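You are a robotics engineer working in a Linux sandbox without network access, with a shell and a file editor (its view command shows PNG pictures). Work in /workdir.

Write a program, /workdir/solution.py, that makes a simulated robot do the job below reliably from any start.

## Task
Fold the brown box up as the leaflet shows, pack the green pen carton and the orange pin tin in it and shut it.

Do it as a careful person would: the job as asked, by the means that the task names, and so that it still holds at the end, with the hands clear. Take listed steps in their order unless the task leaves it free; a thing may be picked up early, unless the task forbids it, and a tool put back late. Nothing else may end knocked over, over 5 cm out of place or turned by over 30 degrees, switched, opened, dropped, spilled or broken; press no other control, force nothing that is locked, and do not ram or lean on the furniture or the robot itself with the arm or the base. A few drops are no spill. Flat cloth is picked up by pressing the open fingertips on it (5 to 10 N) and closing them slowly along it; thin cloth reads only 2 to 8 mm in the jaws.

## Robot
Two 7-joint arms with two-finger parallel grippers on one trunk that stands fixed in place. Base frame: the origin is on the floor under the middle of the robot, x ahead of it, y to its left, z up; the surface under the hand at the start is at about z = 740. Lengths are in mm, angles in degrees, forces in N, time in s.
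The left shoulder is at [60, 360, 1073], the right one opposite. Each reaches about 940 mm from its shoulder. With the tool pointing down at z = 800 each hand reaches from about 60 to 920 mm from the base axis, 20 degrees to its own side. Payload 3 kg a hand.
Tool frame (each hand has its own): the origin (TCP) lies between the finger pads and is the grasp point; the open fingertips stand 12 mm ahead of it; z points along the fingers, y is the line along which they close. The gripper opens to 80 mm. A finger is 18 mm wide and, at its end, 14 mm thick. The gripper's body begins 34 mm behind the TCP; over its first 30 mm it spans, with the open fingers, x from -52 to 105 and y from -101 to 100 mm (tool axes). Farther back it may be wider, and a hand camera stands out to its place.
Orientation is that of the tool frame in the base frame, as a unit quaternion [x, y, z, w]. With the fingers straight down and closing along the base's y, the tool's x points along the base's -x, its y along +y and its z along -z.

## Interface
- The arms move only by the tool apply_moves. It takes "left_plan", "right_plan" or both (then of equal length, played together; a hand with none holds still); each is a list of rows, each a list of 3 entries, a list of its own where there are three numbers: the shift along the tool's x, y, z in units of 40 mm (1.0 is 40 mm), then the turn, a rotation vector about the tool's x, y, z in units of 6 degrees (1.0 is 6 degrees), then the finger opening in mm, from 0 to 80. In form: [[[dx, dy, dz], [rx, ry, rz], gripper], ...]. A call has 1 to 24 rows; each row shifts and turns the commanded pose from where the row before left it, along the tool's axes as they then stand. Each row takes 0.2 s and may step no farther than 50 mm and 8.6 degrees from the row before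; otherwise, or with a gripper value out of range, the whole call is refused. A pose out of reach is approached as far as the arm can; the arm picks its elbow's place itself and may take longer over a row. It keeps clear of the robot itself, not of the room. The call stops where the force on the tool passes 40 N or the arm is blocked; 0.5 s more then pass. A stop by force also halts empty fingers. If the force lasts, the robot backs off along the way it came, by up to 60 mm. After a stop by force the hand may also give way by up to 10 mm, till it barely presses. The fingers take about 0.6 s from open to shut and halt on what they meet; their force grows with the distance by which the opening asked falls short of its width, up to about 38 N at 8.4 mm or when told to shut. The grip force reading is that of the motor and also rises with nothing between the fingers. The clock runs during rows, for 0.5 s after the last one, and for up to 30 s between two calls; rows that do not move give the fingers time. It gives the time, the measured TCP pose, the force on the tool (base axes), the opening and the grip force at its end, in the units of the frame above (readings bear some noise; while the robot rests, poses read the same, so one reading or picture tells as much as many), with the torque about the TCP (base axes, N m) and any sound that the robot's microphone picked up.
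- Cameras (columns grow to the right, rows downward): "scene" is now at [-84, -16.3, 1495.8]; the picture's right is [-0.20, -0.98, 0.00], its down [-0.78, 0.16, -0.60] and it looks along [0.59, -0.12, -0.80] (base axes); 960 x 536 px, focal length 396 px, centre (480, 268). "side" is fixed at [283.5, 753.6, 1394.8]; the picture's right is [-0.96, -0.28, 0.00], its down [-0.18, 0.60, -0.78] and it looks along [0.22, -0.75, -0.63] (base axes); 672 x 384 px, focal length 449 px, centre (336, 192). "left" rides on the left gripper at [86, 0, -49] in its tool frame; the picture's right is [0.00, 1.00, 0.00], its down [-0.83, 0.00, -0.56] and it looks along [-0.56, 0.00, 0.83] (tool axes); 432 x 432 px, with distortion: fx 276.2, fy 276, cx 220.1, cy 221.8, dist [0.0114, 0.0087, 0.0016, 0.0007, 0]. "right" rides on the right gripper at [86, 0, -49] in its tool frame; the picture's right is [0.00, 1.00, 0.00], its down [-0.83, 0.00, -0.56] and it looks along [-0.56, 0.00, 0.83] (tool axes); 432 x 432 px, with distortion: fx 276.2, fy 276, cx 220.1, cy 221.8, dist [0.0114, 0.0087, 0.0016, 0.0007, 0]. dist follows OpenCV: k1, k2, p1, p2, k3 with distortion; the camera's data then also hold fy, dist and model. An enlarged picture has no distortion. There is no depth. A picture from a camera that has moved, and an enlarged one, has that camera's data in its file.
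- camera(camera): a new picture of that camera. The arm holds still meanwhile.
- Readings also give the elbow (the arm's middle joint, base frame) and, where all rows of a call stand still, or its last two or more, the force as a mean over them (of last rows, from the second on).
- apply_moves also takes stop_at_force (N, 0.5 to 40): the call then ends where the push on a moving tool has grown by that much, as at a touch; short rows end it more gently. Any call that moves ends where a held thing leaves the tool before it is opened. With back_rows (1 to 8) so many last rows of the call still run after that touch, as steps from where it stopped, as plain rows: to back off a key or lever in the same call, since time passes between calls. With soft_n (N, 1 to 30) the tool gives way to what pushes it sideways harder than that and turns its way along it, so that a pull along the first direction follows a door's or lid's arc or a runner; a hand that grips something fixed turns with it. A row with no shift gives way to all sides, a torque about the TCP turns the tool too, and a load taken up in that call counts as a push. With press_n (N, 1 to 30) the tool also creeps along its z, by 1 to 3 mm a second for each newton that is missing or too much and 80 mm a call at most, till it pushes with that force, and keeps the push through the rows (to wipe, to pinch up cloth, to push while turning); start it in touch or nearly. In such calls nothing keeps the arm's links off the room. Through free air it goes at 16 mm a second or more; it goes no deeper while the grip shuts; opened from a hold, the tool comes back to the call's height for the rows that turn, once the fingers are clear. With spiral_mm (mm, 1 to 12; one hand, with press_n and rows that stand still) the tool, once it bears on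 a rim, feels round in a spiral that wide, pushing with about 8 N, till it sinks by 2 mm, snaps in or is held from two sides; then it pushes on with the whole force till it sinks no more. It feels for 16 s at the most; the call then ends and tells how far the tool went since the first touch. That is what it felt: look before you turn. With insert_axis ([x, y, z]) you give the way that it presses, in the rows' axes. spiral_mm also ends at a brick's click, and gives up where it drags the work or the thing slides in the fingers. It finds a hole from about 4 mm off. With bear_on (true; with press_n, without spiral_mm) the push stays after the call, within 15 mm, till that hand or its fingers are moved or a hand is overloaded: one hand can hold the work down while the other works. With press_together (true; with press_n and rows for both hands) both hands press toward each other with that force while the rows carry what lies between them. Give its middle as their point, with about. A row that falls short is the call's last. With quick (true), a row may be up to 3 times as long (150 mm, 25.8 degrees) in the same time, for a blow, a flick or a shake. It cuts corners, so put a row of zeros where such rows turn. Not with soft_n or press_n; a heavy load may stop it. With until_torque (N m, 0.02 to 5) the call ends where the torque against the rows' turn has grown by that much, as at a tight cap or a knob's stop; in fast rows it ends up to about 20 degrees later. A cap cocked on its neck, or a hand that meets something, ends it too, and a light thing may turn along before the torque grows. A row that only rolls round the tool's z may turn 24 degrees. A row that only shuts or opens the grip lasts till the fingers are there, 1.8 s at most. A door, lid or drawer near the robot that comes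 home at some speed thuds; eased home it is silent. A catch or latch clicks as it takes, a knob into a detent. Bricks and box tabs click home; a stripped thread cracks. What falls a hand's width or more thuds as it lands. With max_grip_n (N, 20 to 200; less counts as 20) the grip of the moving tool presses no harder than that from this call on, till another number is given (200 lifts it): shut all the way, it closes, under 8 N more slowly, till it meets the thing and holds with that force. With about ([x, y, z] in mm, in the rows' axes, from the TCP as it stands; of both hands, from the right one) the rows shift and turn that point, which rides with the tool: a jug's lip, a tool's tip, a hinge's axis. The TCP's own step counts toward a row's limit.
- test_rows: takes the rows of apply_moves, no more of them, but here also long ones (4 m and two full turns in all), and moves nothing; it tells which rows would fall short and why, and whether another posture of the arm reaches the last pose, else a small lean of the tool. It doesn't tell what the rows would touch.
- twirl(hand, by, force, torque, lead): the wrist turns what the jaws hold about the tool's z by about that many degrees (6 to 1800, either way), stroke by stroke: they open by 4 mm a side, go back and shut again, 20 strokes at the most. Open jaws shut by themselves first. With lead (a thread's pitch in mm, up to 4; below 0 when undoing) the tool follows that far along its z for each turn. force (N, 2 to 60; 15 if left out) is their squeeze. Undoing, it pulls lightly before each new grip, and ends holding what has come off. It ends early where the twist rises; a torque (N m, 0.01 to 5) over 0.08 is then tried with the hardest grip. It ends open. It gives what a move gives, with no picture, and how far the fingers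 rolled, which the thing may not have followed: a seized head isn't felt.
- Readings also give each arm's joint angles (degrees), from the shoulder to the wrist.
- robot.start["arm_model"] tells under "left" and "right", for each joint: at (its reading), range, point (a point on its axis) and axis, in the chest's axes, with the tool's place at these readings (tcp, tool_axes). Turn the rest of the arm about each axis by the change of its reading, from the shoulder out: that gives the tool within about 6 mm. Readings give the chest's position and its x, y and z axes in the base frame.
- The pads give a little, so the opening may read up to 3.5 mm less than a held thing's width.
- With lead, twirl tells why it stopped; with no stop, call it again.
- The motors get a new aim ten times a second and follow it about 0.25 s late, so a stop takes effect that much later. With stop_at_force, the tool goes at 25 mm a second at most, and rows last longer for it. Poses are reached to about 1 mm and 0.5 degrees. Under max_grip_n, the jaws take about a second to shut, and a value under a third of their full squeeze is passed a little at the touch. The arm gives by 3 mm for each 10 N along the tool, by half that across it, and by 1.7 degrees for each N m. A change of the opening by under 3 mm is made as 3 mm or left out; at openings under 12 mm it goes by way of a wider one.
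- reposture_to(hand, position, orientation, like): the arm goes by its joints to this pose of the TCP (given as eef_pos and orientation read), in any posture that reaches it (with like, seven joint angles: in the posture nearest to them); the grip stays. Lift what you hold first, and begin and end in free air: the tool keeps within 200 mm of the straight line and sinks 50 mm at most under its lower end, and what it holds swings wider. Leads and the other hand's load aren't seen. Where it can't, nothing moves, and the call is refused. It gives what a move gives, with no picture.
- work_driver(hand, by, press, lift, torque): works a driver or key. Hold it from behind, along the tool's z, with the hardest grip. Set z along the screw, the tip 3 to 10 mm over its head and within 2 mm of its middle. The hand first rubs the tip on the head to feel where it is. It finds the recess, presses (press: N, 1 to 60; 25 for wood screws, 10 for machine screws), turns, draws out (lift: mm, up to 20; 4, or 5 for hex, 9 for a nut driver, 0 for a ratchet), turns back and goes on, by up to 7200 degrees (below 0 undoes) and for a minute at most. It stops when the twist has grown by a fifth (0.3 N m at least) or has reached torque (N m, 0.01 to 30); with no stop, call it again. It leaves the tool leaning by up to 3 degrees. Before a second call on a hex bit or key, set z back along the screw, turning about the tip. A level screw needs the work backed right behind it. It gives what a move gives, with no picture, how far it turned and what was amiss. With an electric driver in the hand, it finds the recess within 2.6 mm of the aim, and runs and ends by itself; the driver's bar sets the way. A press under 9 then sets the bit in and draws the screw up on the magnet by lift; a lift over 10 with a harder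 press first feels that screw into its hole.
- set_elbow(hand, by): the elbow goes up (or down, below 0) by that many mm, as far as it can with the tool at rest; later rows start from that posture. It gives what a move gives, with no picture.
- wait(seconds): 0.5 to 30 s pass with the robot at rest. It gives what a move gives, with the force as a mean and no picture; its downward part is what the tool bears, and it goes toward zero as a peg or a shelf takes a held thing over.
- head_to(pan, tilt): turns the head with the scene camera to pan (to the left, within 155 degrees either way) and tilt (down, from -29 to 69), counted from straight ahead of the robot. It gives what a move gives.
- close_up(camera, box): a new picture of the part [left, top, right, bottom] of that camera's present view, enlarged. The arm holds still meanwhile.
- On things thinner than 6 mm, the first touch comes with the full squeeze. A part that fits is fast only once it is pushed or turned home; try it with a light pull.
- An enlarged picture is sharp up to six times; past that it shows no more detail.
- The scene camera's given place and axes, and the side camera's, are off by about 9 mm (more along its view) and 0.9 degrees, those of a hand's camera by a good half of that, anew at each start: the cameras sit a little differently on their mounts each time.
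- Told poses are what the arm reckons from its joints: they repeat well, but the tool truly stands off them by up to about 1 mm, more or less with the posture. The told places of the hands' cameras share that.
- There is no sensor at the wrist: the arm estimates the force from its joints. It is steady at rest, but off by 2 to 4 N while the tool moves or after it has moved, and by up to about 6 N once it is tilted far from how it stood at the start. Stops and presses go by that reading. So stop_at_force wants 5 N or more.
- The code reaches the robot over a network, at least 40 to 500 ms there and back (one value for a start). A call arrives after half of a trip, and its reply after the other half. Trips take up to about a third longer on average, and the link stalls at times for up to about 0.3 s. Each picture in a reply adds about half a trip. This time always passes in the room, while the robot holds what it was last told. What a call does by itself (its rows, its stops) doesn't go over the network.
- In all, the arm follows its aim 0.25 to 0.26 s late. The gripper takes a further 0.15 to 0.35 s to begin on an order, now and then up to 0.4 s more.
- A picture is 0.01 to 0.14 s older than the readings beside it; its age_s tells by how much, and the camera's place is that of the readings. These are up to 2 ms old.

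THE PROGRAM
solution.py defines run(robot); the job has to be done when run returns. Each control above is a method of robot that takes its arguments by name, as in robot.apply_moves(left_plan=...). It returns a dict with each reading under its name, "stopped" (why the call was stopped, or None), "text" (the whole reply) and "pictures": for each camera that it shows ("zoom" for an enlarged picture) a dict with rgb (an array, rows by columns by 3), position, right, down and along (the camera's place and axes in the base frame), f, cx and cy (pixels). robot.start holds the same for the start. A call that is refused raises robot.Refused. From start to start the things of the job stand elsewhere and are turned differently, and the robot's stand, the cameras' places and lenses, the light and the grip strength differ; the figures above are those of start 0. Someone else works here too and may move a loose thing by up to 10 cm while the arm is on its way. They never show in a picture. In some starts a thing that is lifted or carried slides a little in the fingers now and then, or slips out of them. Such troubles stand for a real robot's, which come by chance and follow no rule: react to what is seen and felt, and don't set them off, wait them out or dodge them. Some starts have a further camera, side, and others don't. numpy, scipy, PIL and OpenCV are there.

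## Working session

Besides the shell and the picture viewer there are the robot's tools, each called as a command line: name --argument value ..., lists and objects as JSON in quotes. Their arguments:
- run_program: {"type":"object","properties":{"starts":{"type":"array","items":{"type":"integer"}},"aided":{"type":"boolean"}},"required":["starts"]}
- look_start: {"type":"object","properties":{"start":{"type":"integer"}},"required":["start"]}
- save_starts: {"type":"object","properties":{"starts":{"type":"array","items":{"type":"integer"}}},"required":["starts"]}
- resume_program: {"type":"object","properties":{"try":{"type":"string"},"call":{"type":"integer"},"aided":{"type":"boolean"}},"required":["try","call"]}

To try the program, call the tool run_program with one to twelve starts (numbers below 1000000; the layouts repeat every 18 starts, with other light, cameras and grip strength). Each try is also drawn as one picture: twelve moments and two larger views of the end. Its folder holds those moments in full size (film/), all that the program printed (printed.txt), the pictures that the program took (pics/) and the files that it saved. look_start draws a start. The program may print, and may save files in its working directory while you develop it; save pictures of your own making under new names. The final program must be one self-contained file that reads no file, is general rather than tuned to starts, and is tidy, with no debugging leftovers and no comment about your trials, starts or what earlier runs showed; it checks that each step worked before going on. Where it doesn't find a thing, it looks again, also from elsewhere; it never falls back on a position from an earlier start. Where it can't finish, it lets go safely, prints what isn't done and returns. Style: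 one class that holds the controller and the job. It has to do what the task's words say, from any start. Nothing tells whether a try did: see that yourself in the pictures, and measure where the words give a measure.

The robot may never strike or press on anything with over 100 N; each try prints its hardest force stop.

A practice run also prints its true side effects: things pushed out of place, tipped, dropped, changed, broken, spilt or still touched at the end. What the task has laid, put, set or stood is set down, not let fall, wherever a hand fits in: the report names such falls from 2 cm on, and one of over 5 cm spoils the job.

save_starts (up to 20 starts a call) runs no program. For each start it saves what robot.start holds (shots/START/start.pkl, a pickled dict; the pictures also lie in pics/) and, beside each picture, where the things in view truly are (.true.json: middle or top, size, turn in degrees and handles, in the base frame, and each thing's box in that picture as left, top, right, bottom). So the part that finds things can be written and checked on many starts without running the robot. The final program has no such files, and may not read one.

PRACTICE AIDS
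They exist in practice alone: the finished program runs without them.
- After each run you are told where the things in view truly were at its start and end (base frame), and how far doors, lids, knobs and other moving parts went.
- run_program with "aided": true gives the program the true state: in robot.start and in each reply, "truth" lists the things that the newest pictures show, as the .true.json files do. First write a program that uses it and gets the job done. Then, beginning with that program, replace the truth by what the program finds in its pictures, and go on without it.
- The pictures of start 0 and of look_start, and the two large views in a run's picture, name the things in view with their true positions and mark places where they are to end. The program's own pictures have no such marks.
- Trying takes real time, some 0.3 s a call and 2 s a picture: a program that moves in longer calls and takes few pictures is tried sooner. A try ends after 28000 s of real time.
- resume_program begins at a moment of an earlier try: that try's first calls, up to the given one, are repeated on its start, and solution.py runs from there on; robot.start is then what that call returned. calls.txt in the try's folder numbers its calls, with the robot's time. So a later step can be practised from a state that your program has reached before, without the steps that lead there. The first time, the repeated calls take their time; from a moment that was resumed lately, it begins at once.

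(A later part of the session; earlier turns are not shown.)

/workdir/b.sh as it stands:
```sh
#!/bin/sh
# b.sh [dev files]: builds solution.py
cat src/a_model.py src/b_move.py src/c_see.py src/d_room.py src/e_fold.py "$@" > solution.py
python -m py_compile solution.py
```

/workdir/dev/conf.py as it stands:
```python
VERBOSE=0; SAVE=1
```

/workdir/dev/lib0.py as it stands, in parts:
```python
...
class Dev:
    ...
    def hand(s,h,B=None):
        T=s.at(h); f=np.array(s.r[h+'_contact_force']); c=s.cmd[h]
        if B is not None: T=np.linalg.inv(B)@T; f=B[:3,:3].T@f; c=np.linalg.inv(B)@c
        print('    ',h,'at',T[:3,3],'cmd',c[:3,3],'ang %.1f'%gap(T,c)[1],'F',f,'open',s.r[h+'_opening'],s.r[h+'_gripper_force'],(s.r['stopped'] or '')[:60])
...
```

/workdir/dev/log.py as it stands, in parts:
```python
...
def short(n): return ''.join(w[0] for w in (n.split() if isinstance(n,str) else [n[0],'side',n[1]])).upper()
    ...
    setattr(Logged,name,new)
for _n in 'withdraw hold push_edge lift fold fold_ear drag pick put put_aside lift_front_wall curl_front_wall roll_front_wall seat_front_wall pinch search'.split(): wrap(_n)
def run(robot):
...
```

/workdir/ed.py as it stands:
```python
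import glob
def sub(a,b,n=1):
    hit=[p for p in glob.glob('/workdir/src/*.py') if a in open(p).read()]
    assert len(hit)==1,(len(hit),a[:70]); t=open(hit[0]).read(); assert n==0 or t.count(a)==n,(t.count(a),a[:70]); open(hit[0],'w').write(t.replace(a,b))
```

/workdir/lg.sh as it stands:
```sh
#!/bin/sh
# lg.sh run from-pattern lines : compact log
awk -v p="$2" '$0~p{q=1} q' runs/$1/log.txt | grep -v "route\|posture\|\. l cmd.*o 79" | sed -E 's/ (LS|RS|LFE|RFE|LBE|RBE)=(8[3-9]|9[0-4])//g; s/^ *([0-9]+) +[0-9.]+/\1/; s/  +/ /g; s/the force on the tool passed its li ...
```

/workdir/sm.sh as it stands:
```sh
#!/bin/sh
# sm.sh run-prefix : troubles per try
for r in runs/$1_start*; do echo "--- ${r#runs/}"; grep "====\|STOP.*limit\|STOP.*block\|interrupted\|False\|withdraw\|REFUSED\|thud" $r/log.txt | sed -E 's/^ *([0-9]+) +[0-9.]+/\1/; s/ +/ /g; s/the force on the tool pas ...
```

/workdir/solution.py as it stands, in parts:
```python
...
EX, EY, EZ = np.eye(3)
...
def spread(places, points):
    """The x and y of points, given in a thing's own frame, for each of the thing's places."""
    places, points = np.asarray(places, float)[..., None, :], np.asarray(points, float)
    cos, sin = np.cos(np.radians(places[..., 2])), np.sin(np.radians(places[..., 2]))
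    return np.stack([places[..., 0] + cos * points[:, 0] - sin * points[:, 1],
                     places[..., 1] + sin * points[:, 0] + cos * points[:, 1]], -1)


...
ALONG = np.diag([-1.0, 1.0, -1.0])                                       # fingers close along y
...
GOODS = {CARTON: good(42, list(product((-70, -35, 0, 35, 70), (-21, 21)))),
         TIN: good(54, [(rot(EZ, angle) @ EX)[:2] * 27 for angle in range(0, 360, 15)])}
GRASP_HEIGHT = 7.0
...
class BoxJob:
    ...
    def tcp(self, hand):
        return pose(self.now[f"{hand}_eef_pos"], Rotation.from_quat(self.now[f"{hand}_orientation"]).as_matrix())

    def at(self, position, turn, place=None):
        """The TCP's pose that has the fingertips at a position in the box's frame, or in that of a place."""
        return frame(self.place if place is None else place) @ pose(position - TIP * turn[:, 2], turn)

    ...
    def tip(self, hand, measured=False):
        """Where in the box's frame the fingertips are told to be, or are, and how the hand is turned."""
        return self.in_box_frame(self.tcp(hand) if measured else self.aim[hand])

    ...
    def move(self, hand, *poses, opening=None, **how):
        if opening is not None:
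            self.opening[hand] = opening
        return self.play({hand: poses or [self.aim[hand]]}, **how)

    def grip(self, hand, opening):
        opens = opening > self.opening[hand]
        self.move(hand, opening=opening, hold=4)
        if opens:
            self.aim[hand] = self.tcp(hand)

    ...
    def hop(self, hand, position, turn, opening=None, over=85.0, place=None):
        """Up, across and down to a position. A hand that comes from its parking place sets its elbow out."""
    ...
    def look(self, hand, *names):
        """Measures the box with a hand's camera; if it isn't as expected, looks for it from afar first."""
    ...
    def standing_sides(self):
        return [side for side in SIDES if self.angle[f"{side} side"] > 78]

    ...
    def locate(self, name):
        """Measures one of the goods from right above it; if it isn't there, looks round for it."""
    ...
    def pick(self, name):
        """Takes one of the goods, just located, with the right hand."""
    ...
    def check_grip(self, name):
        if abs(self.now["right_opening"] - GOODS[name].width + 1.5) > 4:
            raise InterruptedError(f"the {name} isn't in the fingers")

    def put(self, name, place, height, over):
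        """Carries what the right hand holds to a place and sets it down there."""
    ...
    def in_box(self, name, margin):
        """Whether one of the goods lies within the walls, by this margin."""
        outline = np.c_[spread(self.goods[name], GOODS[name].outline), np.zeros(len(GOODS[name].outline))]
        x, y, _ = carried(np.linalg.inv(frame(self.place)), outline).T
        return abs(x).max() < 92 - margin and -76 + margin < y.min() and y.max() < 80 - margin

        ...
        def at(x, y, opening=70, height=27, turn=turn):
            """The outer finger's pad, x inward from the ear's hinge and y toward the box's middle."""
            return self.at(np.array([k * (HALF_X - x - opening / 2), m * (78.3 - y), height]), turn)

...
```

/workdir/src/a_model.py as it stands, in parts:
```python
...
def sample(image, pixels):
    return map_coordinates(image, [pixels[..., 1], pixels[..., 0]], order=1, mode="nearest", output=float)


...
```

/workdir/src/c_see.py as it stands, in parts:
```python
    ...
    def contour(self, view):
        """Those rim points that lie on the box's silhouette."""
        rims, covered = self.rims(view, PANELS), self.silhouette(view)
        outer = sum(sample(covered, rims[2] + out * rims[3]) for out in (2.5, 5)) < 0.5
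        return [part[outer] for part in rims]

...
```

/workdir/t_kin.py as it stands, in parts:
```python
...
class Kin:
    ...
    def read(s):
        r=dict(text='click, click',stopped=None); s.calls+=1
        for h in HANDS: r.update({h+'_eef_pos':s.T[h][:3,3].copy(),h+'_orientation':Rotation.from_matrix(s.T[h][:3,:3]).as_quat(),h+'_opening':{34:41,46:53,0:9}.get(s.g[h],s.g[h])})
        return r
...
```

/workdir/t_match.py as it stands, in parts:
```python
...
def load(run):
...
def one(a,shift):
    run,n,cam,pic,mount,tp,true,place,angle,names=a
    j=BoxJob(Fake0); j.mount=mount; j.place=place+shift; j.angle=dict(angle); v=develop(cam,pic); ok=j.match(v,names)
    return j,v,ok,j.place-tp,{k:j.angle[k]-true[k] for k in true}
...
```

run_program --starts '[108,110,114,120,115,109]' --aided true

```text
start 108: the program ran to its end; ended at 976 s after 412 calls; force stops 0; side effects: none; picture: runs/072_start108/film.png
truly, at the start (base frame, mm): brown box middle [574.0, 65.0, 741.0], turned -14.0 degrees; green pen carton middle [402.0, -190.0, 749.0], turned 144.0 degrees; brown box inside top [575.0, 67.0, 743.0], turned -14.0 degrees; orange pin tin middle [562.0, -185.0, 749.0], turned 175.0 degrees; brown box right back ear middle [716.0, 140.0, 741.0], turned to 0.0 degrees (shut 90.0, open 0.0); brown box back wall middle [601.0, 171.0, 741.0], turned to -0.0 degrees (shut 90.0, open 0.0); brown box right side middle [690.0, 36.0, 741.0], turned to 0.0 degrees (shut 90.0, open 0.0); box leaflet middle [871.0, 55.0, 873.0], turned -97.0 degrees; brown box right lid wing middle [732.0, 249.0, 741.0], turned to 0.0 degrees (shut 90.0, open 0.0); brown box lid middle [626.0, 272.0, 741.0], turned to 0.0 degrees (shut 90.0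, open 0.0); brown box inner wall middle [533.0, -100.0, 741.0], turned to -0.0 degrees (shut 90.0, open 0.0); brown box left back ear middle [485.0, 198.0, 741.0], turned to 0.0 degrees (shut 90.0, open 0.0); brown box right front ear middle [664.0, -68.0, 741.0], turned to -0.0 degrees (shut 90.0, open 0.0); brown box front wall middle [548.0, -41.0, 741.0], turned to -0.0 degrees (shut 90.0, open 0.0); brown box left side middle [459.0, 94.0, 741.0], turned to 0.0 degrees (shut 90.0, open 0.0); brown box wall top middle [540.0, -71.0, 741.0], turned to -0.0 degrees (shut 90.0, open 0.0)
truly, at the end (base frame, mm): brown box middle [492.0, 69.0, 741.0], turned 3.0 degrees; green pen carton middle [493.0, 52.0, 752.0], turned -177.0 degrees; brown box inside top [492.0, 70.0, 743.0], turned 3.0 degrees; orange pin tin middle [490.0, 107.0, 752.0], turned 175.0 degrees; thumb nut middle [580.0, 650.0, 747.0], turned 90.0 degrees; die spring middle [660.0, 650.0, 752.0], turned 90.0 degrees
truly, parts that move: brown box right back ear turns from 90 (shut) to 0 (open) degrees: 0 at the start, -43.3 to 162.4 on the way, 89.5 at the end; brown box back wall turns from 90 (shut) to 0 (open) degrees: -0 at the start, -0.2 to 90.6 on the way, 87.8 at the end; brown box right side turns from 90 (shut) to 0 (open) degrees: 0 at the start, 0 to 150.7 on the way, 90.2 at the end; brown box right lid wing turns from 90 (shut) to 0 (open) degrees: 0 at the start, 0 to 161.7 on the way, 95 at the end; brown box lid turns from 90 (shut) to 0 (open) degrees: 0 at the start, -0.4 to 93.9 on the way, 93.9 at the end; brown box inner wall turns from 90 (shut) to 0 (open) degrees: -0 at the start, -0 to 112.2 on the way, 87.8 at the end; brown box left back ear turns from 90 (shut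) to 0 (open) degrees: 0 at the start, -36.9 to 161.7 on the way, 89.5 at the end; brown box right front ear turns from 90 (shut) to 0 (open) degrees: -0 at the start, -43.4 to 158.8 on the way, 89.6 at the end
The box is folded, packed and shut.
calls 412 t 976.0

start 110: the program ran to its end; ended at 915 s after 419 calls; force stops 0; side effects: none; picture: runs/072_start110/film.png
truly, at the start (base frame, mm): brown box middle [463.0, 215.0, 741.0], turned -18.0 degrees; green pen carton middle [331.0, -43.0, 749.0], turned -58.0 degrees; brown box inside top [463.0, 217.0, 743.0], turned -18.0 degrees; orange pin tin middle [500.0, -65.0, 749.0], turned -158.0 degrees; brown box back wall middle [497.0, 319.0, 741.0], turned to -0.0 degrees (shut 90.0, open 0.0); brown box left back ear middle [383.0, 355.0, 741.0], turned to 0.0 degrees (shut 90.0, open 0.0); brown box lid middle [530.0, 418.0, 741.0], turned to 0.0 degrees (shut 90.0, open 0.0); brown box left lid wing middle [428.0, 455.0, 741.0], turned to 0.0 degrees (shut 90.0, open 0.0); brown box left side middle [350.0, 252.0, 741.0], turned to 0.0 degrees (shut 90.0, open 0.0); brown box right back ear middle [610.0, 280.0, 741.0], turned to 0.0 degrees (shut 90.0, open 0.0); brown box right lid wing middle [633.0, 387.0, 741.0], turned to 0.0 degrees (shut 90.0, open 0.0); brown box lid flap middle [561.0, 512.0, 741.0], turned to 0.0 degrees (shut 90.0, open 0.0); brown box right side middle [576.0, 178.0, 741.0], turned to 0.0 degrees (shut 90.0, open 0.0); brown box front wall middle [429.0, 111.0, 741.0], turned to -0.0 degrees (shut 90.0, open 0.0); box leaflet middle [776.0, 148.0, 873.0], turned -79.0 degrees; brown box left front ear middle [316.0, 150.0, 741.0], turned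 to -0.0 degrees (shut 90.0, open 0.0)
truly, at the end (base frame, mm): brown box middle [390.0, 0.0, 741.0], turned 2.0 degrees; green pen carton middle [391.0, -16.0, 752.0], turned -177.0 degrees; brown box inside top [390.0, 1.0, 743.0], turned 2.0 degrees; orange pin tin middle [389.0, 36.0, 752.0], turned -112.0 degrees; thumb nut middle [530.0, 750.0, 747.0], turned 90.0 degrees; die spring middle [610.0, 750.0, 752.0], turned 90.0 degrees
truly, parts that move: brown box back wall turns from 90 (shut) to 0 (open) degrees: -0 at the start, -2.7 to 90.6 on the way, 87.8 at the end; brown box left back ear turns from 90 (shut) to 0 (open) degrees: 0 at the start, -35.6 to 162.2 on the way, 89.5 at the end; brown box lid turns from 90 (shut) to 0 (open) degrees: 0 at the start, -1.2 to 93.4 on the way, 93.4 at the end; brown box left lid wing turns from 90 (shut) to 0 (open) degrees: 0 at the start, 0 to 161.5 on the way, 94.6 at the end; brown box left side turns from 90 (shut) to 0 (open) degrees: 0 at the start, 0 to 148.8 on the way, 89.5 at the end; brown box right back ear turns from 90 (shut) to 0 (open) degrees: 0 at the start, -33.4 to 160.8 on the way, 89.5 at the end; brown box right lid wing turns from 90 (shut) to 0 (open) degrees: 0 at the start, 0 to 163.7 on the way, 95.9 at the end; brown box lid flap turns from 90 (shut) to 0 (open) degrees: 0 at the start, 0 to 108.6 on the way, 86.4 at the end
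The box is folded, packed and shut.
calls 419 t 914.5

start 114: the program ran to its end; ended at 977 s after 431 calls; force stops 0; side effects: none; picture: runs/072_start114/film.png
truly, at the start (base frame, mm): brown box middle [535.0, 148.0, 741.0], turned 23.0 degrees; green pen carton middle [533.0, -15.0, 752.0], turned -170.0 degrees; brown box inside top [534.0, 149.0, 743.0], turned 23.0 degrees; orange pin tin middle [704.0, 22.0, 751.0], turned -156.0 degrees; brown box lid middle [450.0, 343.0, 741.0], turned to 0.0 degrees (shut 90.0, open 0.0); brown box left lid wing middle [350.0, 304.0, 741.0], turned to 0.0 degrees (shut 90.0, open 0.0); brown box back wall middle [491.0, 248.0, 741.0], turned to 0.0 degrees (shut 90.0, open 0.0); brown box lid flap middle [411.0, 435.0, 741.0], turned to 0.0 degrees (shut 90.0, open 0.0); brown box left back ear middle [383.0, 199.0, 741.0], turned to 0.0 degrees (shut 90.0, open 0.0); brown box right lid wing middle [548.0, 389.0, 741.0], turned to 0.0 degrees (shut 90.0, open 0.0); brown box right back ear middle [601.0, 294.0, 741.0], turned to 0.0 degrees (shut 90.0, open 0.0); brown box inner wall middle [602.0, -9.0, 741.0], turned to 0.0 degrees (shut 90.0, open 0.0); brown box left front ear middle [468.0, 2.0, 741.0], turned to -0.0 degrees (shut 90.0, open 0.0); brown box wall top middle [590.0, 19.0, 741.0], turned to 0.0 degrees (shut 90.0, open 0.0); brown box front wall middle [578.0, 47.0, 741.0], turned to -0.0 degrees (shut 90.0, open 0.0); brown box left side middle [425.0, 100.0, 742.0], turned to 0.0 degrees (shut 90.0, open 0.0)
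truly, at the end (base frame, mm): brown box middle [585.0, 6.0, 741.0], turned 15.0 degrees; green pen carton middle [589.0, -12.0, 752.0], turned -166.0 degrees; brown box inside top [584.0, 7.0, 743.0], turned 15.0 degrees; orange pin tin middle [578.0, 40.0, 752.0], turned -156.0 degrees
truly, parts that move: brown box lid turns from 90 (shut) to 0 (open) degrees: 0 at the start, -0.5 to 93.8 on the way, 93.8 at the end; brown box left lid wing turns from 90 (shut) to 0 (open) degrees: 0 at the start, 0 to 162.3 on the way, 94.9 at the end; brown box back wall turns from 90 (shut) to 0 (open) degrees: 0 at the start, -0.3 to 90.6 on the way, 87.8 at the end; brown box lid flap turns from 90 (shut) to 0 (open) degrees: 0 at the start, 0 to 107.8 on the way, 86 at the end; brown box left back ear turns from 90 (shut) to 0 (open) degrees: 0 at the start, -39.3 to 160.9 on the way, 89.5 at the end; brown box right lid wing turns from 90 (shut) to 0 (open) degrees: 0 at the start, 0 to 160.8 on the way, 94.2 at the end; brown box right back ear turns from 90 (shut) to 0 (open) degrees: 0 at the start, -27.9 to 162.2 on the way, 89.5 at the end; brown box inner wall turns from 90 (shut) to 0 (open) degrees: 0 at the start, 0 to 131 on the way, 94.8 at the end
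The box is folded, packed and shut.
calls 431 t 977.2

start 120: the program ran to its end; ended at 878 s after 447 calls; force stops 0; side effects: none; picture: runs/072_start120/film.png
truly, at the start (base frame, mm): brown box middle [441.0, 186.0, 742.0], turned -11.0 degrees; green pen carton middle [420.0, -125.0, 749.0], turned -156.0 degrees; brown box inside top [441.0, 187.0, 743.0], turned -11.0 degrees; orange pin tin middle [622.0, -49.0, 749.0], turned 139.0 degrees; box leaflet middle [766.0, 269.0, 873.0], turned -105.0 degrees; brown box right lid wing middle [588.0, 378.0, 742.0], turned to -0.0 degrees (shut 90.0, open 0.0); brown box right back ear middle [578.0, 269.0, 742.0], turned to -0.0 degrees (shut 90.0, open 0.0); brown box lid middle [481.0, 395.0, 742.0], turned to 0.1 degrees (shut 90.0, open 0.0); brown box back wall middle [461.0, 293.0, 742.0], turned to -0.1 degrees (shut 90.0, open 0.0); brown box lid flap middle [499.0, 493.0, 741.0], turned to -0.0 degrees (shut 90.0, open 0.0); brown box right front ear middle [538.0, 58.0, 742.0], turned to 0.0 degrees (shut 90.0, open 0.0); brown box right side middle [558.0, 164.0, 742.0], turned to -0.0 degrees (shut 90.0, open 0.0); brown box inner wall middle [409.0, 18.0, 742.0], turned to 0.0 degrees (shut 90.0, open 0.0); brown box left lid wing middle [375.0, 419.0, 742.0], turned to -0.0 degrees (shut 90.0, open 0.0); brown box wall top middle [415.0, 48.0, 742.0], turned to -0.0 degrees (shut 90.0, open 0.0); brown box left back ear middle [344.0, 314.0, 742.0], turned to -0.0 degrees (shut 90.0, open 0.0)
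truly, at the end (base frame, mm): brown box middle [397.0, -21.0, 741.0], turned 0.0 degrees; green pen carton middle [400.0, -37.0, 752.0], turned -179.0 degrees; brown box inside top [397.0, -19.0, 743.0], turned 0.0 degrees; orange pin tin middle [399.0, 19.0, 752.0], turned -131.0 degrees; thumb nut middle [580.0, 700.0, 747.0], turned 90.0 degrees; die spring middle [660.0, 700.0, 752.0], turned 90.0 degrees
truly, parts that move: brown box right lid wing turns from 90 (shut) to 0 (open) degrees: -0 at the start, -0 to 161.2 on the way, 93.8 at the end; brown box right back ear turns from 90 (shut) to 0 (open) degrees: -0 at the start, -28.7 to 163.3 on the way, 89.5 at the end; brown box lid turns from 90 (shut) to 0 (open) degrees: 0.1 at the start, -0.5 to 93 on the way, 93 at the end; brown box back wall turns from 90 (shut) to 0 (open) degrees: -0.1 at the start, -0.4 to 90.6 on the way, 87.8 at the end; brown box lid flap turns from 90 (shut) to 0 (open) degrees: -0 at the start, -0 to 109.2 on the way, 86.8 at the end; brown box right front ear turns from 90 (shut) to 0 (open) degrees: 0 at the start, -28.7 to 158.3 on the way, 89.6 at the end; brown box right side turns from 90 (shut) to 0 (open) degrees: -0 at the start, -0 to 147.2 on the way, 89.4 at the end; brown box inner wall turns from 90 (shut) to 0 (open) degrees: 0 at the start, 0 to 106.8 on the way, 88.7 at the end
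The box is folded, packed and shut.
calls 447 t 878.2

start 115: the program ran to its end; ended at 866 s after 428 calls; force stops 0; side effects: none; picture: runs/072_start115/film.png
truly, at the start (base frame, mm): brown box middle [574.0, 239.0, 742.0], turned 0.0 degrees; green pen carton middle [522.0, -152.0, 749.0], turned -51.0 degrees; brown box inside top [574.0, 241.0, 743.0], turned 0.0 degrees; orange pin tin middle [551.0, -39.0, 749.0], turned 173.0 degrees; brown box back wall middle [574.0, 348.0, 742.0], turned to -0.1 degrees (shut 90.0, open 0.0); brown box right back ear middle [693.0, 346.0, 742.0], turned to -0.0 degrees (shut 90.0, open 0.0); brown box right side middle [693.0, 239.0, 742.0], turned to -0.0 degrees (shut 90.0, open 0.0); brown box lid middle [574.0, 452.0, 742.0], turned to 0.1 degrees (shut 90.0, open 0.0); brown box left back ear middle [455.0, 347.0, 742.0], turned to -0.0 degrees (shut 90.0, open 0.0); brown box left side middle [455.0, 239.0, 742.0], turned to -0.0 degrees (shut 90.0, open 0.0); brown box right lid wing middle [682.0, 455.0, 742.0], turned to -0.0 degrees (shut 90.0, open 0.0); brown box front wall middle [574.0, 130.0, 742.0], turned to 0.0 degrees (shut 90.0, open 0.0); box leaflet middle [871.0, 253.0, 873.0], turned -95.0 degrees; brown box right front ear middle [693.0, 131.0, 742.0], turned to 0.0 degrees (shut 90.0, open 0.0); brown box left lid wing middle [466.0, 456.0, 742.0], turned to -0.0 degrees (shut 90.0, open 0.0); brown box wall top middle [574.0, 99.0, 742.0], turned to -0.0 degrees (shut 90.0, open 0.0)
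truly, at the end (base frame, mm): brown box middle [502.0, -32.0, 741.0], turned 1.0 degrees; green pen carton middle [505.0, -49.0, 752.0], turned -179.0 degrees; brown box inside top [502.0, -30.0, 743.0], turned 1.0 degrees; orange pin tin middle [502.0, 4.0, 752.0], turned 144.0 degrees; thumb nut middle [680.0, 700.0, 747.0], turned 90.0 degrees
truly, parts that move: brown box back wall turns from 90 (shut) to 0 (open) degrees: -0.1 at the start, -0.2 to 90.6 on the way, 87.8 at the end; brown box right back ear turns from 90 (shut) to 0 (open) degrees: -0 at the start, -27.9 to 161.9 on the way, 89.5 at the end; brown box right side turns from 90 (shut) to 0 (open) degrees: -0 at the start, -0 to 146.9 on the way, 91 at the end; brown box lid turns from 90 (shut) to 0 (open) degrees: 0.1 at the start, -0.7 to 93.9 on the way, 93.9 at the end; brown box left back ear turns from 90 (shut) to 0 (open) degrees: -0 at the start, -30.2 to 162.3 on the way, 89.5 at the end; brown box left side turns from 90 (shut) to 0 (open) degrees: -0 at the start, -0 to 147.5 on the way, 89.7 at the end; brown box right lid wing turns from 90 (shut) to 0 (open) degrees: -0 at the start, -0 to 162.3 on the way, 94.8 at the end; brown box front wall turns from 90 (shut) to 0 (open) degrees: 0 at the start, -0.1 to 90.6 on the way, 89.5 at the end
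The box is folded, packed and shut.
calls 428 t 866.1

start 109: the program ran to its end; ended at 810 s after 371 calls; force stops 0; side effects: none; picture: runs/072_start109/film.png
truly, at the start (base frame, mm): brown box middle [479.0, 23.0, 741.0], turned 1.0 degrees; green pen carton middle [638.0, -214.0, 749.0], turned 41.0 degrees; brown box inside top [479.0, 25.0, 743.0], turned 1.0 degrees; orange pin tin middle [756.0, -207.0, 749.0], turned 170.0 degrees; brown box right back ear middle [596.0, 133.0, 741.0], turned to 0.0 degrees (shut 90.0, open 0.0); brown box right lid wing middle [583.0, 242.0, 741.0], turned to 0.0 degrees (shut 90.0, open 0.0); brown box back wall middle [477.0, 132.0, 741.0], turned to -0.0 degrees (shut 90.0, open 0.0); brown box lid middle [475.0, 236.0, 741.0], turned to 0.0 degrees (shut 90.0, open 0.0); brown box right side middle [599.0, 25.0, 741.0], turned to -0.0 degrees (shut 90.0, open 0.0); box leaflet middle [852.0, 182.0, 873.0], turned -82.0 degrees; brown box inner wall middle [483.0, -148.0, 741.0], turned to -0.0 degrees (shut 90.0, open 0.0); brown box wall top middle [482.0, -117.0, 741.0], turned to -0.0 degrees (shut 90.0, open 0.0); brown box lid flap middle [473.0, 335.0, 741.0], turned to 0.0 degrees (shut 90.0, open 0.0); brown box left back ear middle [358.0, 128.0, 741.0], turned to 0.0 degrees (shut 90.0, open 0.0); brown box front wall middle [482.0, -86.0, 741.0], turned to -0.0 degrees (shut 90.0, open 0.0); brown box left lid wing middle [367.0, 237.0, 741.0], turned to 0.0 degrees (shut 90.0, open 0.0)
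truly, at the end (base frame, mm): brown box middle [487.0, -104.0, 741.0], turned -2.0 degrees; green pen carton middle [487.0, -121.0, 752.0], turned -2.0 degrees; brown box inside top [487.0, -102.0, 743.0], turned -2.0 degrees; orange pin tin middle [489.0, -67.0, 752.0], turned -147.0 degrees; thumb nut middle [680.0, 600.0, 747.0], turned 90.0 degrees
truly, parts that move: brown box right back ear turns from 90 (shut) to 0 (open) degrees: 0 at the start, -27.9 to 162.3 on the way, 89.5 at the end; brown box right lid wing turns from 90 (shut) to 0 (open) degrees: 0 at the start, 0 to 162.5 on the way, 95.1 at the end; brown box back wall turns from 90 (shut) to 0 (open) degrees: -0 at the start, -0.1 to 90.6 on the way, 87.8 at the end; brown box lid turns from 90 (shut) to 0 (open) degrees: 0 at the start, -0.7 to 92.9 on the way, 92.9 at the end; brown box right side turns from 90 (shut) to 0 (open) degrees: -0 at the start, -0 to 146.9 on the way, 90.5 at the end; brown box inner wall turns from 90 (shut) to 0 (open) degrees: -0 at the start, -0 to 131.1 on the way, 97.2 at the end; brown box wall top turns from 90 (shut) to 0 (open) degrees: -0 at the start, -0 to 90.2 on the way, 82 at the end; brown box lid flap turns from 90 (shut) to 0 (open) degrees: 0 at the start, -0.1 to 111.6 on the way, 87 at the end
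The box is folded, packed and shut.
calls 371 t 810.3
```

```bash
cd /workdir; ./sm.sh 072; cp -r src /tmp/src_072; for r in runs/072_start*; do grep -c . $r/log.txt; awk '/\. (left|right) cmd/{ if (match($0,/F \[[^]]*\]/)) { s=substr($0,RSTART+3,RLENGTH-4); n=split(s,a," "); m=sqrt(a[1]^2+a[2]^2+a[3]^2); if (m>27) print "   ",$1,$4,m } }' $r/log.txt | tr '\n' ';' | tr -s ' '; echo; done
```

```text
--- 072_start108
[0@0] [1@23] [2@25] [3@78] [4@113] [5@146] [6@201] [7@234] [8@257] [9@283] [10@320] [11@351] [12@367] [13@383] 
--- 072_start109
[0@0] [1@23] [2@25] [3@50] [4@74] [5@107] [6@158] [7@191] [8@214] [9@254] [10@279] [11@310] [12@326] [13@342] 
--- 072_start110
[0@0] [1@23] [2@25] [3@77] [4@113] [5@146] [6@200] [7@233] [8@256] [9@291] [10@327] [11@358] [12@374] [13@390] 
--- 072_start114
[0@0] [1@23] [2@25] [3@77] [4@127] [5@160] [6@221] [7@254] [8@277] [9@314] [10@339] [11@370] [12@386] [13@402] 
--- 072_start115
[0@0] [1@23] [2@25] [3@86] [4@122] [5@155] [6@218] [7@251] [8@274] [9@300] [10@336] [11@367] [12@383] [13@399] 
--- 072_start120
[0@0] [1@23] [2@25] [3@77] [4@113] [5@146] [6@200] [7@233] [8@256] [9@291] [10@327] [11@358] [12@374] [13@390] 
   395 match left False 
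   402 > withdraw [13@407] 
306

277

301

318

325

314
```

View /workdir/runs/072_start114/film.png

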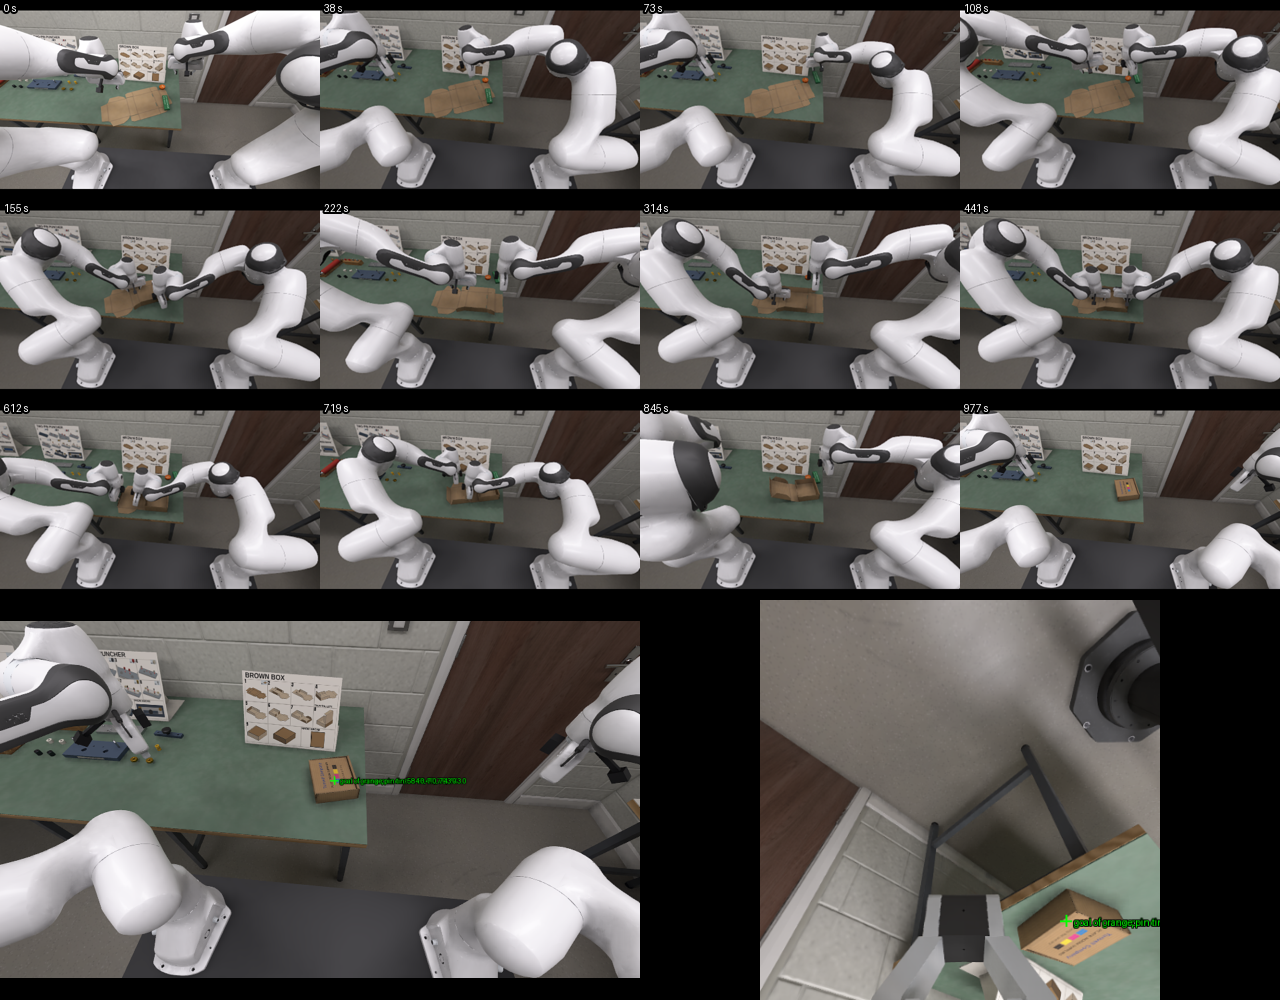

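```bash
cd /workdir; ./lg.sh 072_start120 "==== 13" 14 200; cat > t_ov.py <<'EOF'
from t_match import *
run=sys.argv[1]; ns=list(map(int,sys.argv[2].split(','))); names=sys.argv[3].split(',') if len(sys.argv)>3 else None
ims=[]
for a in [a for a in load(run) if a[1] in ns]:
    if names: a=(*a[:-1],names)
    j,v,ok,e,ea=one(a,np.zeros(3))
    _,_,px,nm=j.contour(v); ins,out=(sample(v.vote,px+o*nm) for o in(-3,3))
    r=(ins>.5)&(out<0); w=(ins<-.7)|(out>.7); print(a[1],a[-1],ok,r.sum(),w.sum(),(ins<-.7).sum(),(out>.7).sum(),len(px),e,{short(k):round(x) for k,x in ea.items() if abs(x)>4})
    im=cv2.undistort(a[3]['rgb'],v.lens,np.array(a[3]['dist']))[...,::-1].copy()
    m=im.copy(); m[v.table]=(0,160,0); m[v.card]=(0,120,220); im=cv2.addWeighted(im,.6,m,.4,0)
    for p,ri,wi in zip(px,r,w): cv2.circle(im,tuple(int(x) for x in p),2,(255,0,0) if ri else (0,0,255) if wi else (255,255,255),-1)
    ims.append(im)
cv2.imwrite('m0.png',np.hstack(ims[:3]))
EOF
python t_ov.py 072_start120 395,402 "back wall,lid"
```

```text
390 ==== 13 shutting the lid
394 ~ [394. -14. -9. 0.]
395 match left False est [408.6 76.1 -8.6] FW=91 WT=90 IW=90 BW=90 L=90 LF=63 LLW=99 RLW=98 | err [14.3 90.3 0.8] LLW=95 L=6 RLW=95 RBE=95
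398 match scene True est [396.2 -16.4 -9.1] FW=92 WT=90 IW=90 BW=24 L=6 LF=63 LLW=99 RLW=98 | err [ 2.2 -2.4 -0.1] LLW=95
399 ~ BW=26 
402 match left True est [396.5 -16.1 -9. ] FW=93 WT=90 IW=90 BW=30 LF=63 LLW=96 RLW=96 | err [ 2.1 -2. 0.5] L=6 BW=26 RBE=95
402 > withdraw
407 ==== 13 shutting the lid
407 > drag [400. -20. 0.]
411 match right True est [396.5 -13.3 -9.2] FW=91 WT=90 IW=90 BW=28 LF=63 LLW=97 RLW=96 | err [2.1 0.9 0.2] RBE=95
411 > pinch right [ 0. -78.5 17. ] 9.0
414 ~ [398. -19. 0. 0.]
418 match right True est [399.6 -18. 0. ] FW=90 WT=90 IW=90 BW=28 LF=63 LLW=97 RLW=97 | err [1.8 1.4 0.2] RBE=95
423 match left True est [400. -20.7 0.3] FW=97 WT=90 IW=90 BW=30 LF=64 LLW=96 RLW=96 | err [ 2.2 -1.3 0.4] L=5 FW=90 BW=26
395 ['back wall', 'lid'] True 196 18 18 0 295 [-0.2  0.1 -0.1] {'L': -6, 'RLW': 4, 'RBE': -5}
402 ['back wall', 'lid'] True 177 39 32 7 267 [ 2.3 -1.4  0.5] {'L': -6, 'RLW': 5, 'LLW': 6, 'BW': 4, 'RBE': -4}
```

View /workdir/m0.png

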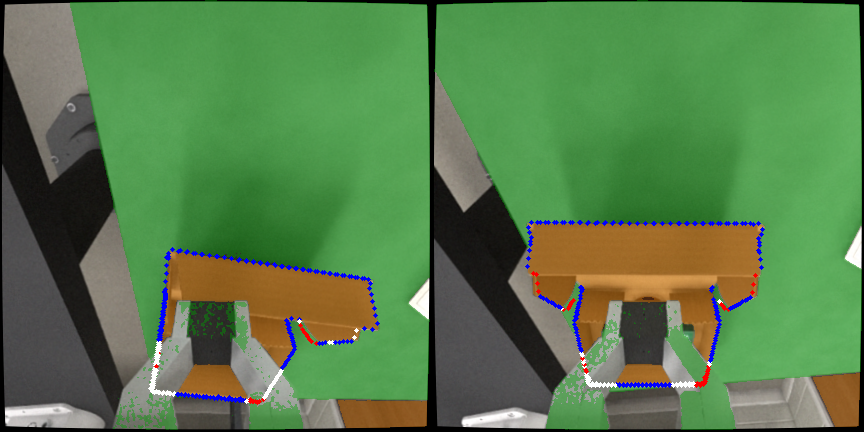

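```bash
cd /workdir; awk '$1>=383 && $1<=396' runs/072_start120/log.txt | cut -c1-170; sed -n '390,396p' runs/072_start120/calls.txt; echo; for r in runs/07[12]_start* runs/069_start*; do echo -n "${r#runs/}: "; awk '/ ~ .*\[/{s=$0; sub(/.*\[/,"",s); sub(/\].*/,"",s); split(s,a," "); if (seen && !drag && (a[1]-x)^2+(a[2]-y)^2>225) printf "%s:(%d,%d,%d) ",$1,a[1]-x,a[2]-y,a[3]-t; x=a[1];y=a[2];t=a[3];seen=1} /> pinch/{drag=1} /match/{drag=0}' $r/log.txt; echo; done
```

```text
 390  762.5 spot right tin [394.2  58.4 130.3] 0.4621449592028494 true [391.0, 59.0, 752.0] -131.0
 390  762.5 => True est [391.8  21.4   1. ] FW=91 WT=90 IW=90 BW=25 LF=63 LS=93 LLW=99 LFE=90 LBE=93 RS=91 RLW=98 RFE=90 RBE=90 | err [1.4 0.8 0.1] RBE=95 L=4 RLW=95
 390  762.5 ==== 13 shutting the lid
 390  762.5 route [392.  21.   1.] L37
 393  772.4 posture left [-121.   45.  124.  163.  -46.   55.  -47.]
 394  773.4 ~  [394. -14.  -9.   0.]
 395  773.4 match left False est [408.6  76.1  -8.6] FW=91 WT=90 IW=90 BW=90 L=90 LF=63 LS=94 LLW=99 LFE=90 LBE=93 RS=89 RLW=98 RFE=90 RBE=90 | err [14.3 90.3  0.8] LLW=9
390 762.6 s camera
391 765.7 s apply_moves
392 767.5 s apply_moves
393 772.4 s reposture_to
394 773.4 s apply_moves
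395 773.5 s camera
396 777.6 s apply_moves

071_start0: 
071_start13: 
071_start14: 
071_start15: 
071_start16: 
071_start7: 
072_start108: 
072_start109: 
072_start110: 
072_start114: 
072_start115: 
072_start120: 394:(4,-35,-10) 
069_start1: 
069_start10: 
069_start11: 
069_start4: 
069_start7: 
069_start9: 
```

```bash
cd /workdir; cat > /tmp/e.py <<'EOF'
from ed import sub
sub('''max(position[2], 200)], turn, place)''','''max(position[2], 250)], turn, place)''')
sub('''        """Takes one of the goods, just located, with the right hand."""''','''        """Takes one of the goods, just located, with the right hand, and tells the hand's place."""''')
sub('''        self.grip("right", GOODS[name].width - 8)
        self.check_grip(name)
''','''        self.grip("right", GOODS[name].width - 8)
        self.check_grip(name)
        return place
''')
sub('''    def put(self, name, place, height, over):
        """Carries what the right hand holds to a place and sets it down there."""
        self.carrying = True
        try:
            self.hop("right", (height + 14) * EZ, ALONG, over=over, place=place)
            self.check_grip(name)
        finally:
            self.carrying = False
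            self.goods[name] = np.append(self.tcp("right")[:2, 3], 0)
        self.move("right", self.at(height * EZ, ALONG, place), step=3, feel=10)
        self.goods[name] = np.array(place, float)
        self.grip("right", GOODS[name].width + 10)
''','''    def lower(self, name, place, height, over):
        """Brings what the right hand holds to a place, and tells whether it gets down to this height there."""
        self.carrying = True
        try:
            self.hop("right", over * EZ, ALONG, over=over, place=place)
            self.check_grip(name)
        finally:
            self.carrying = False
            self.goods[name] = np.append(self.tcp("right")[:2, 3], place[2])
        self.move("right", self.at(height * EZ, ALONG, place), step=4, feel=10)
        return self.tip("right", measured=True)[0][2] < height + 12

    def carry(self, name, goal, height):
        """Sets one of the goods down at a goal or, if something is in the way there, back where it lay."""
        origin, over = self.pick(name), 80 if self.standing_sides() else 36
        if not self.lower(name, goal, height, over):
            self.lower(name, origin, GRASP_HEIGHT, over)
        self.grip("right", GOODS[name].width + 10)
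''')
sub('''        self.pick(name)
        self.put(name, place, GRASP_HEIGHT + 0.5, over=80 if self.standing_sides() else 36)
''','''        self.carry(name, place, GRASP_HEIGHT + 0.5)
''')
sub('''        self.look("right")
        self.locate(name)
        if not self.in_box(name, 5):
            self.pick(name)
            self.put(name, [*spread(self.place, [(0, y)])[0], self.place[2] + yaw], 13, over=80)
            self.locate(name)
''','''        self.look("right")
        self.locate(name)
        if not self.in_box(name, 5):
            self.carry(name, [*spread(self.place, [(0, y)])[0], self.place[2] + yaw], 13)
            self.look("right")
            self.locate(name)
''')
EOF
PYTHONPATH=. python /tmp/e.py; sed -i 's/drag pick put put_aside/drag pick lower put_aside/' dev/log.py; ./b.sh; awk 'length>120{print NR": "length": "$0}' solution.py; python -m pyflakes solution.py 2>&1 | head; python - <<'EOF'
import re
t=open('/workdir/solution.py').read()
for n in set(re.findall(r'def (\w+)',t))|set(re.findall(r'^([A-Z_]+)\b',t,re.M))|set(re.findall(r'self\.(\w+)',t)):
    if len(re.findall(r'\b'+n+r'\b',t))<2: print('once',n)
EOF
```

```text
544: 125:             options = [{name: angle} for angle in np.arange(-42 if "ear" in name else 0, 91 if "wall" in name else 136, 3.0)]
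549: 122:                 options = [{"back wall": wall, name: lid} for wall, lid in product(np.arange(0, 91, 5.0), range(0, 96, 5))
1038: 124:             self.move(hand, *(at(x, y, 70, 17, leaning) for x, y in ((0, -42), (18, -42), (34, -34), (42, -20), (42, -10))),
1073: 121:         """The right hand's leading fingertip on the inner wall, with the front wall raised and its top curled so far."""
1111: 121:         """The outer finger holds the curled wall upright, while the other sweeps its inner wall down behind the ears."""
1170: 125:         self.angle.update({part: 90.0 for part in PANELS if part.endswith((name, "top", "inner wall", "side", "front ear"))})
python3.13: No module named pyflakes
once __init__
```

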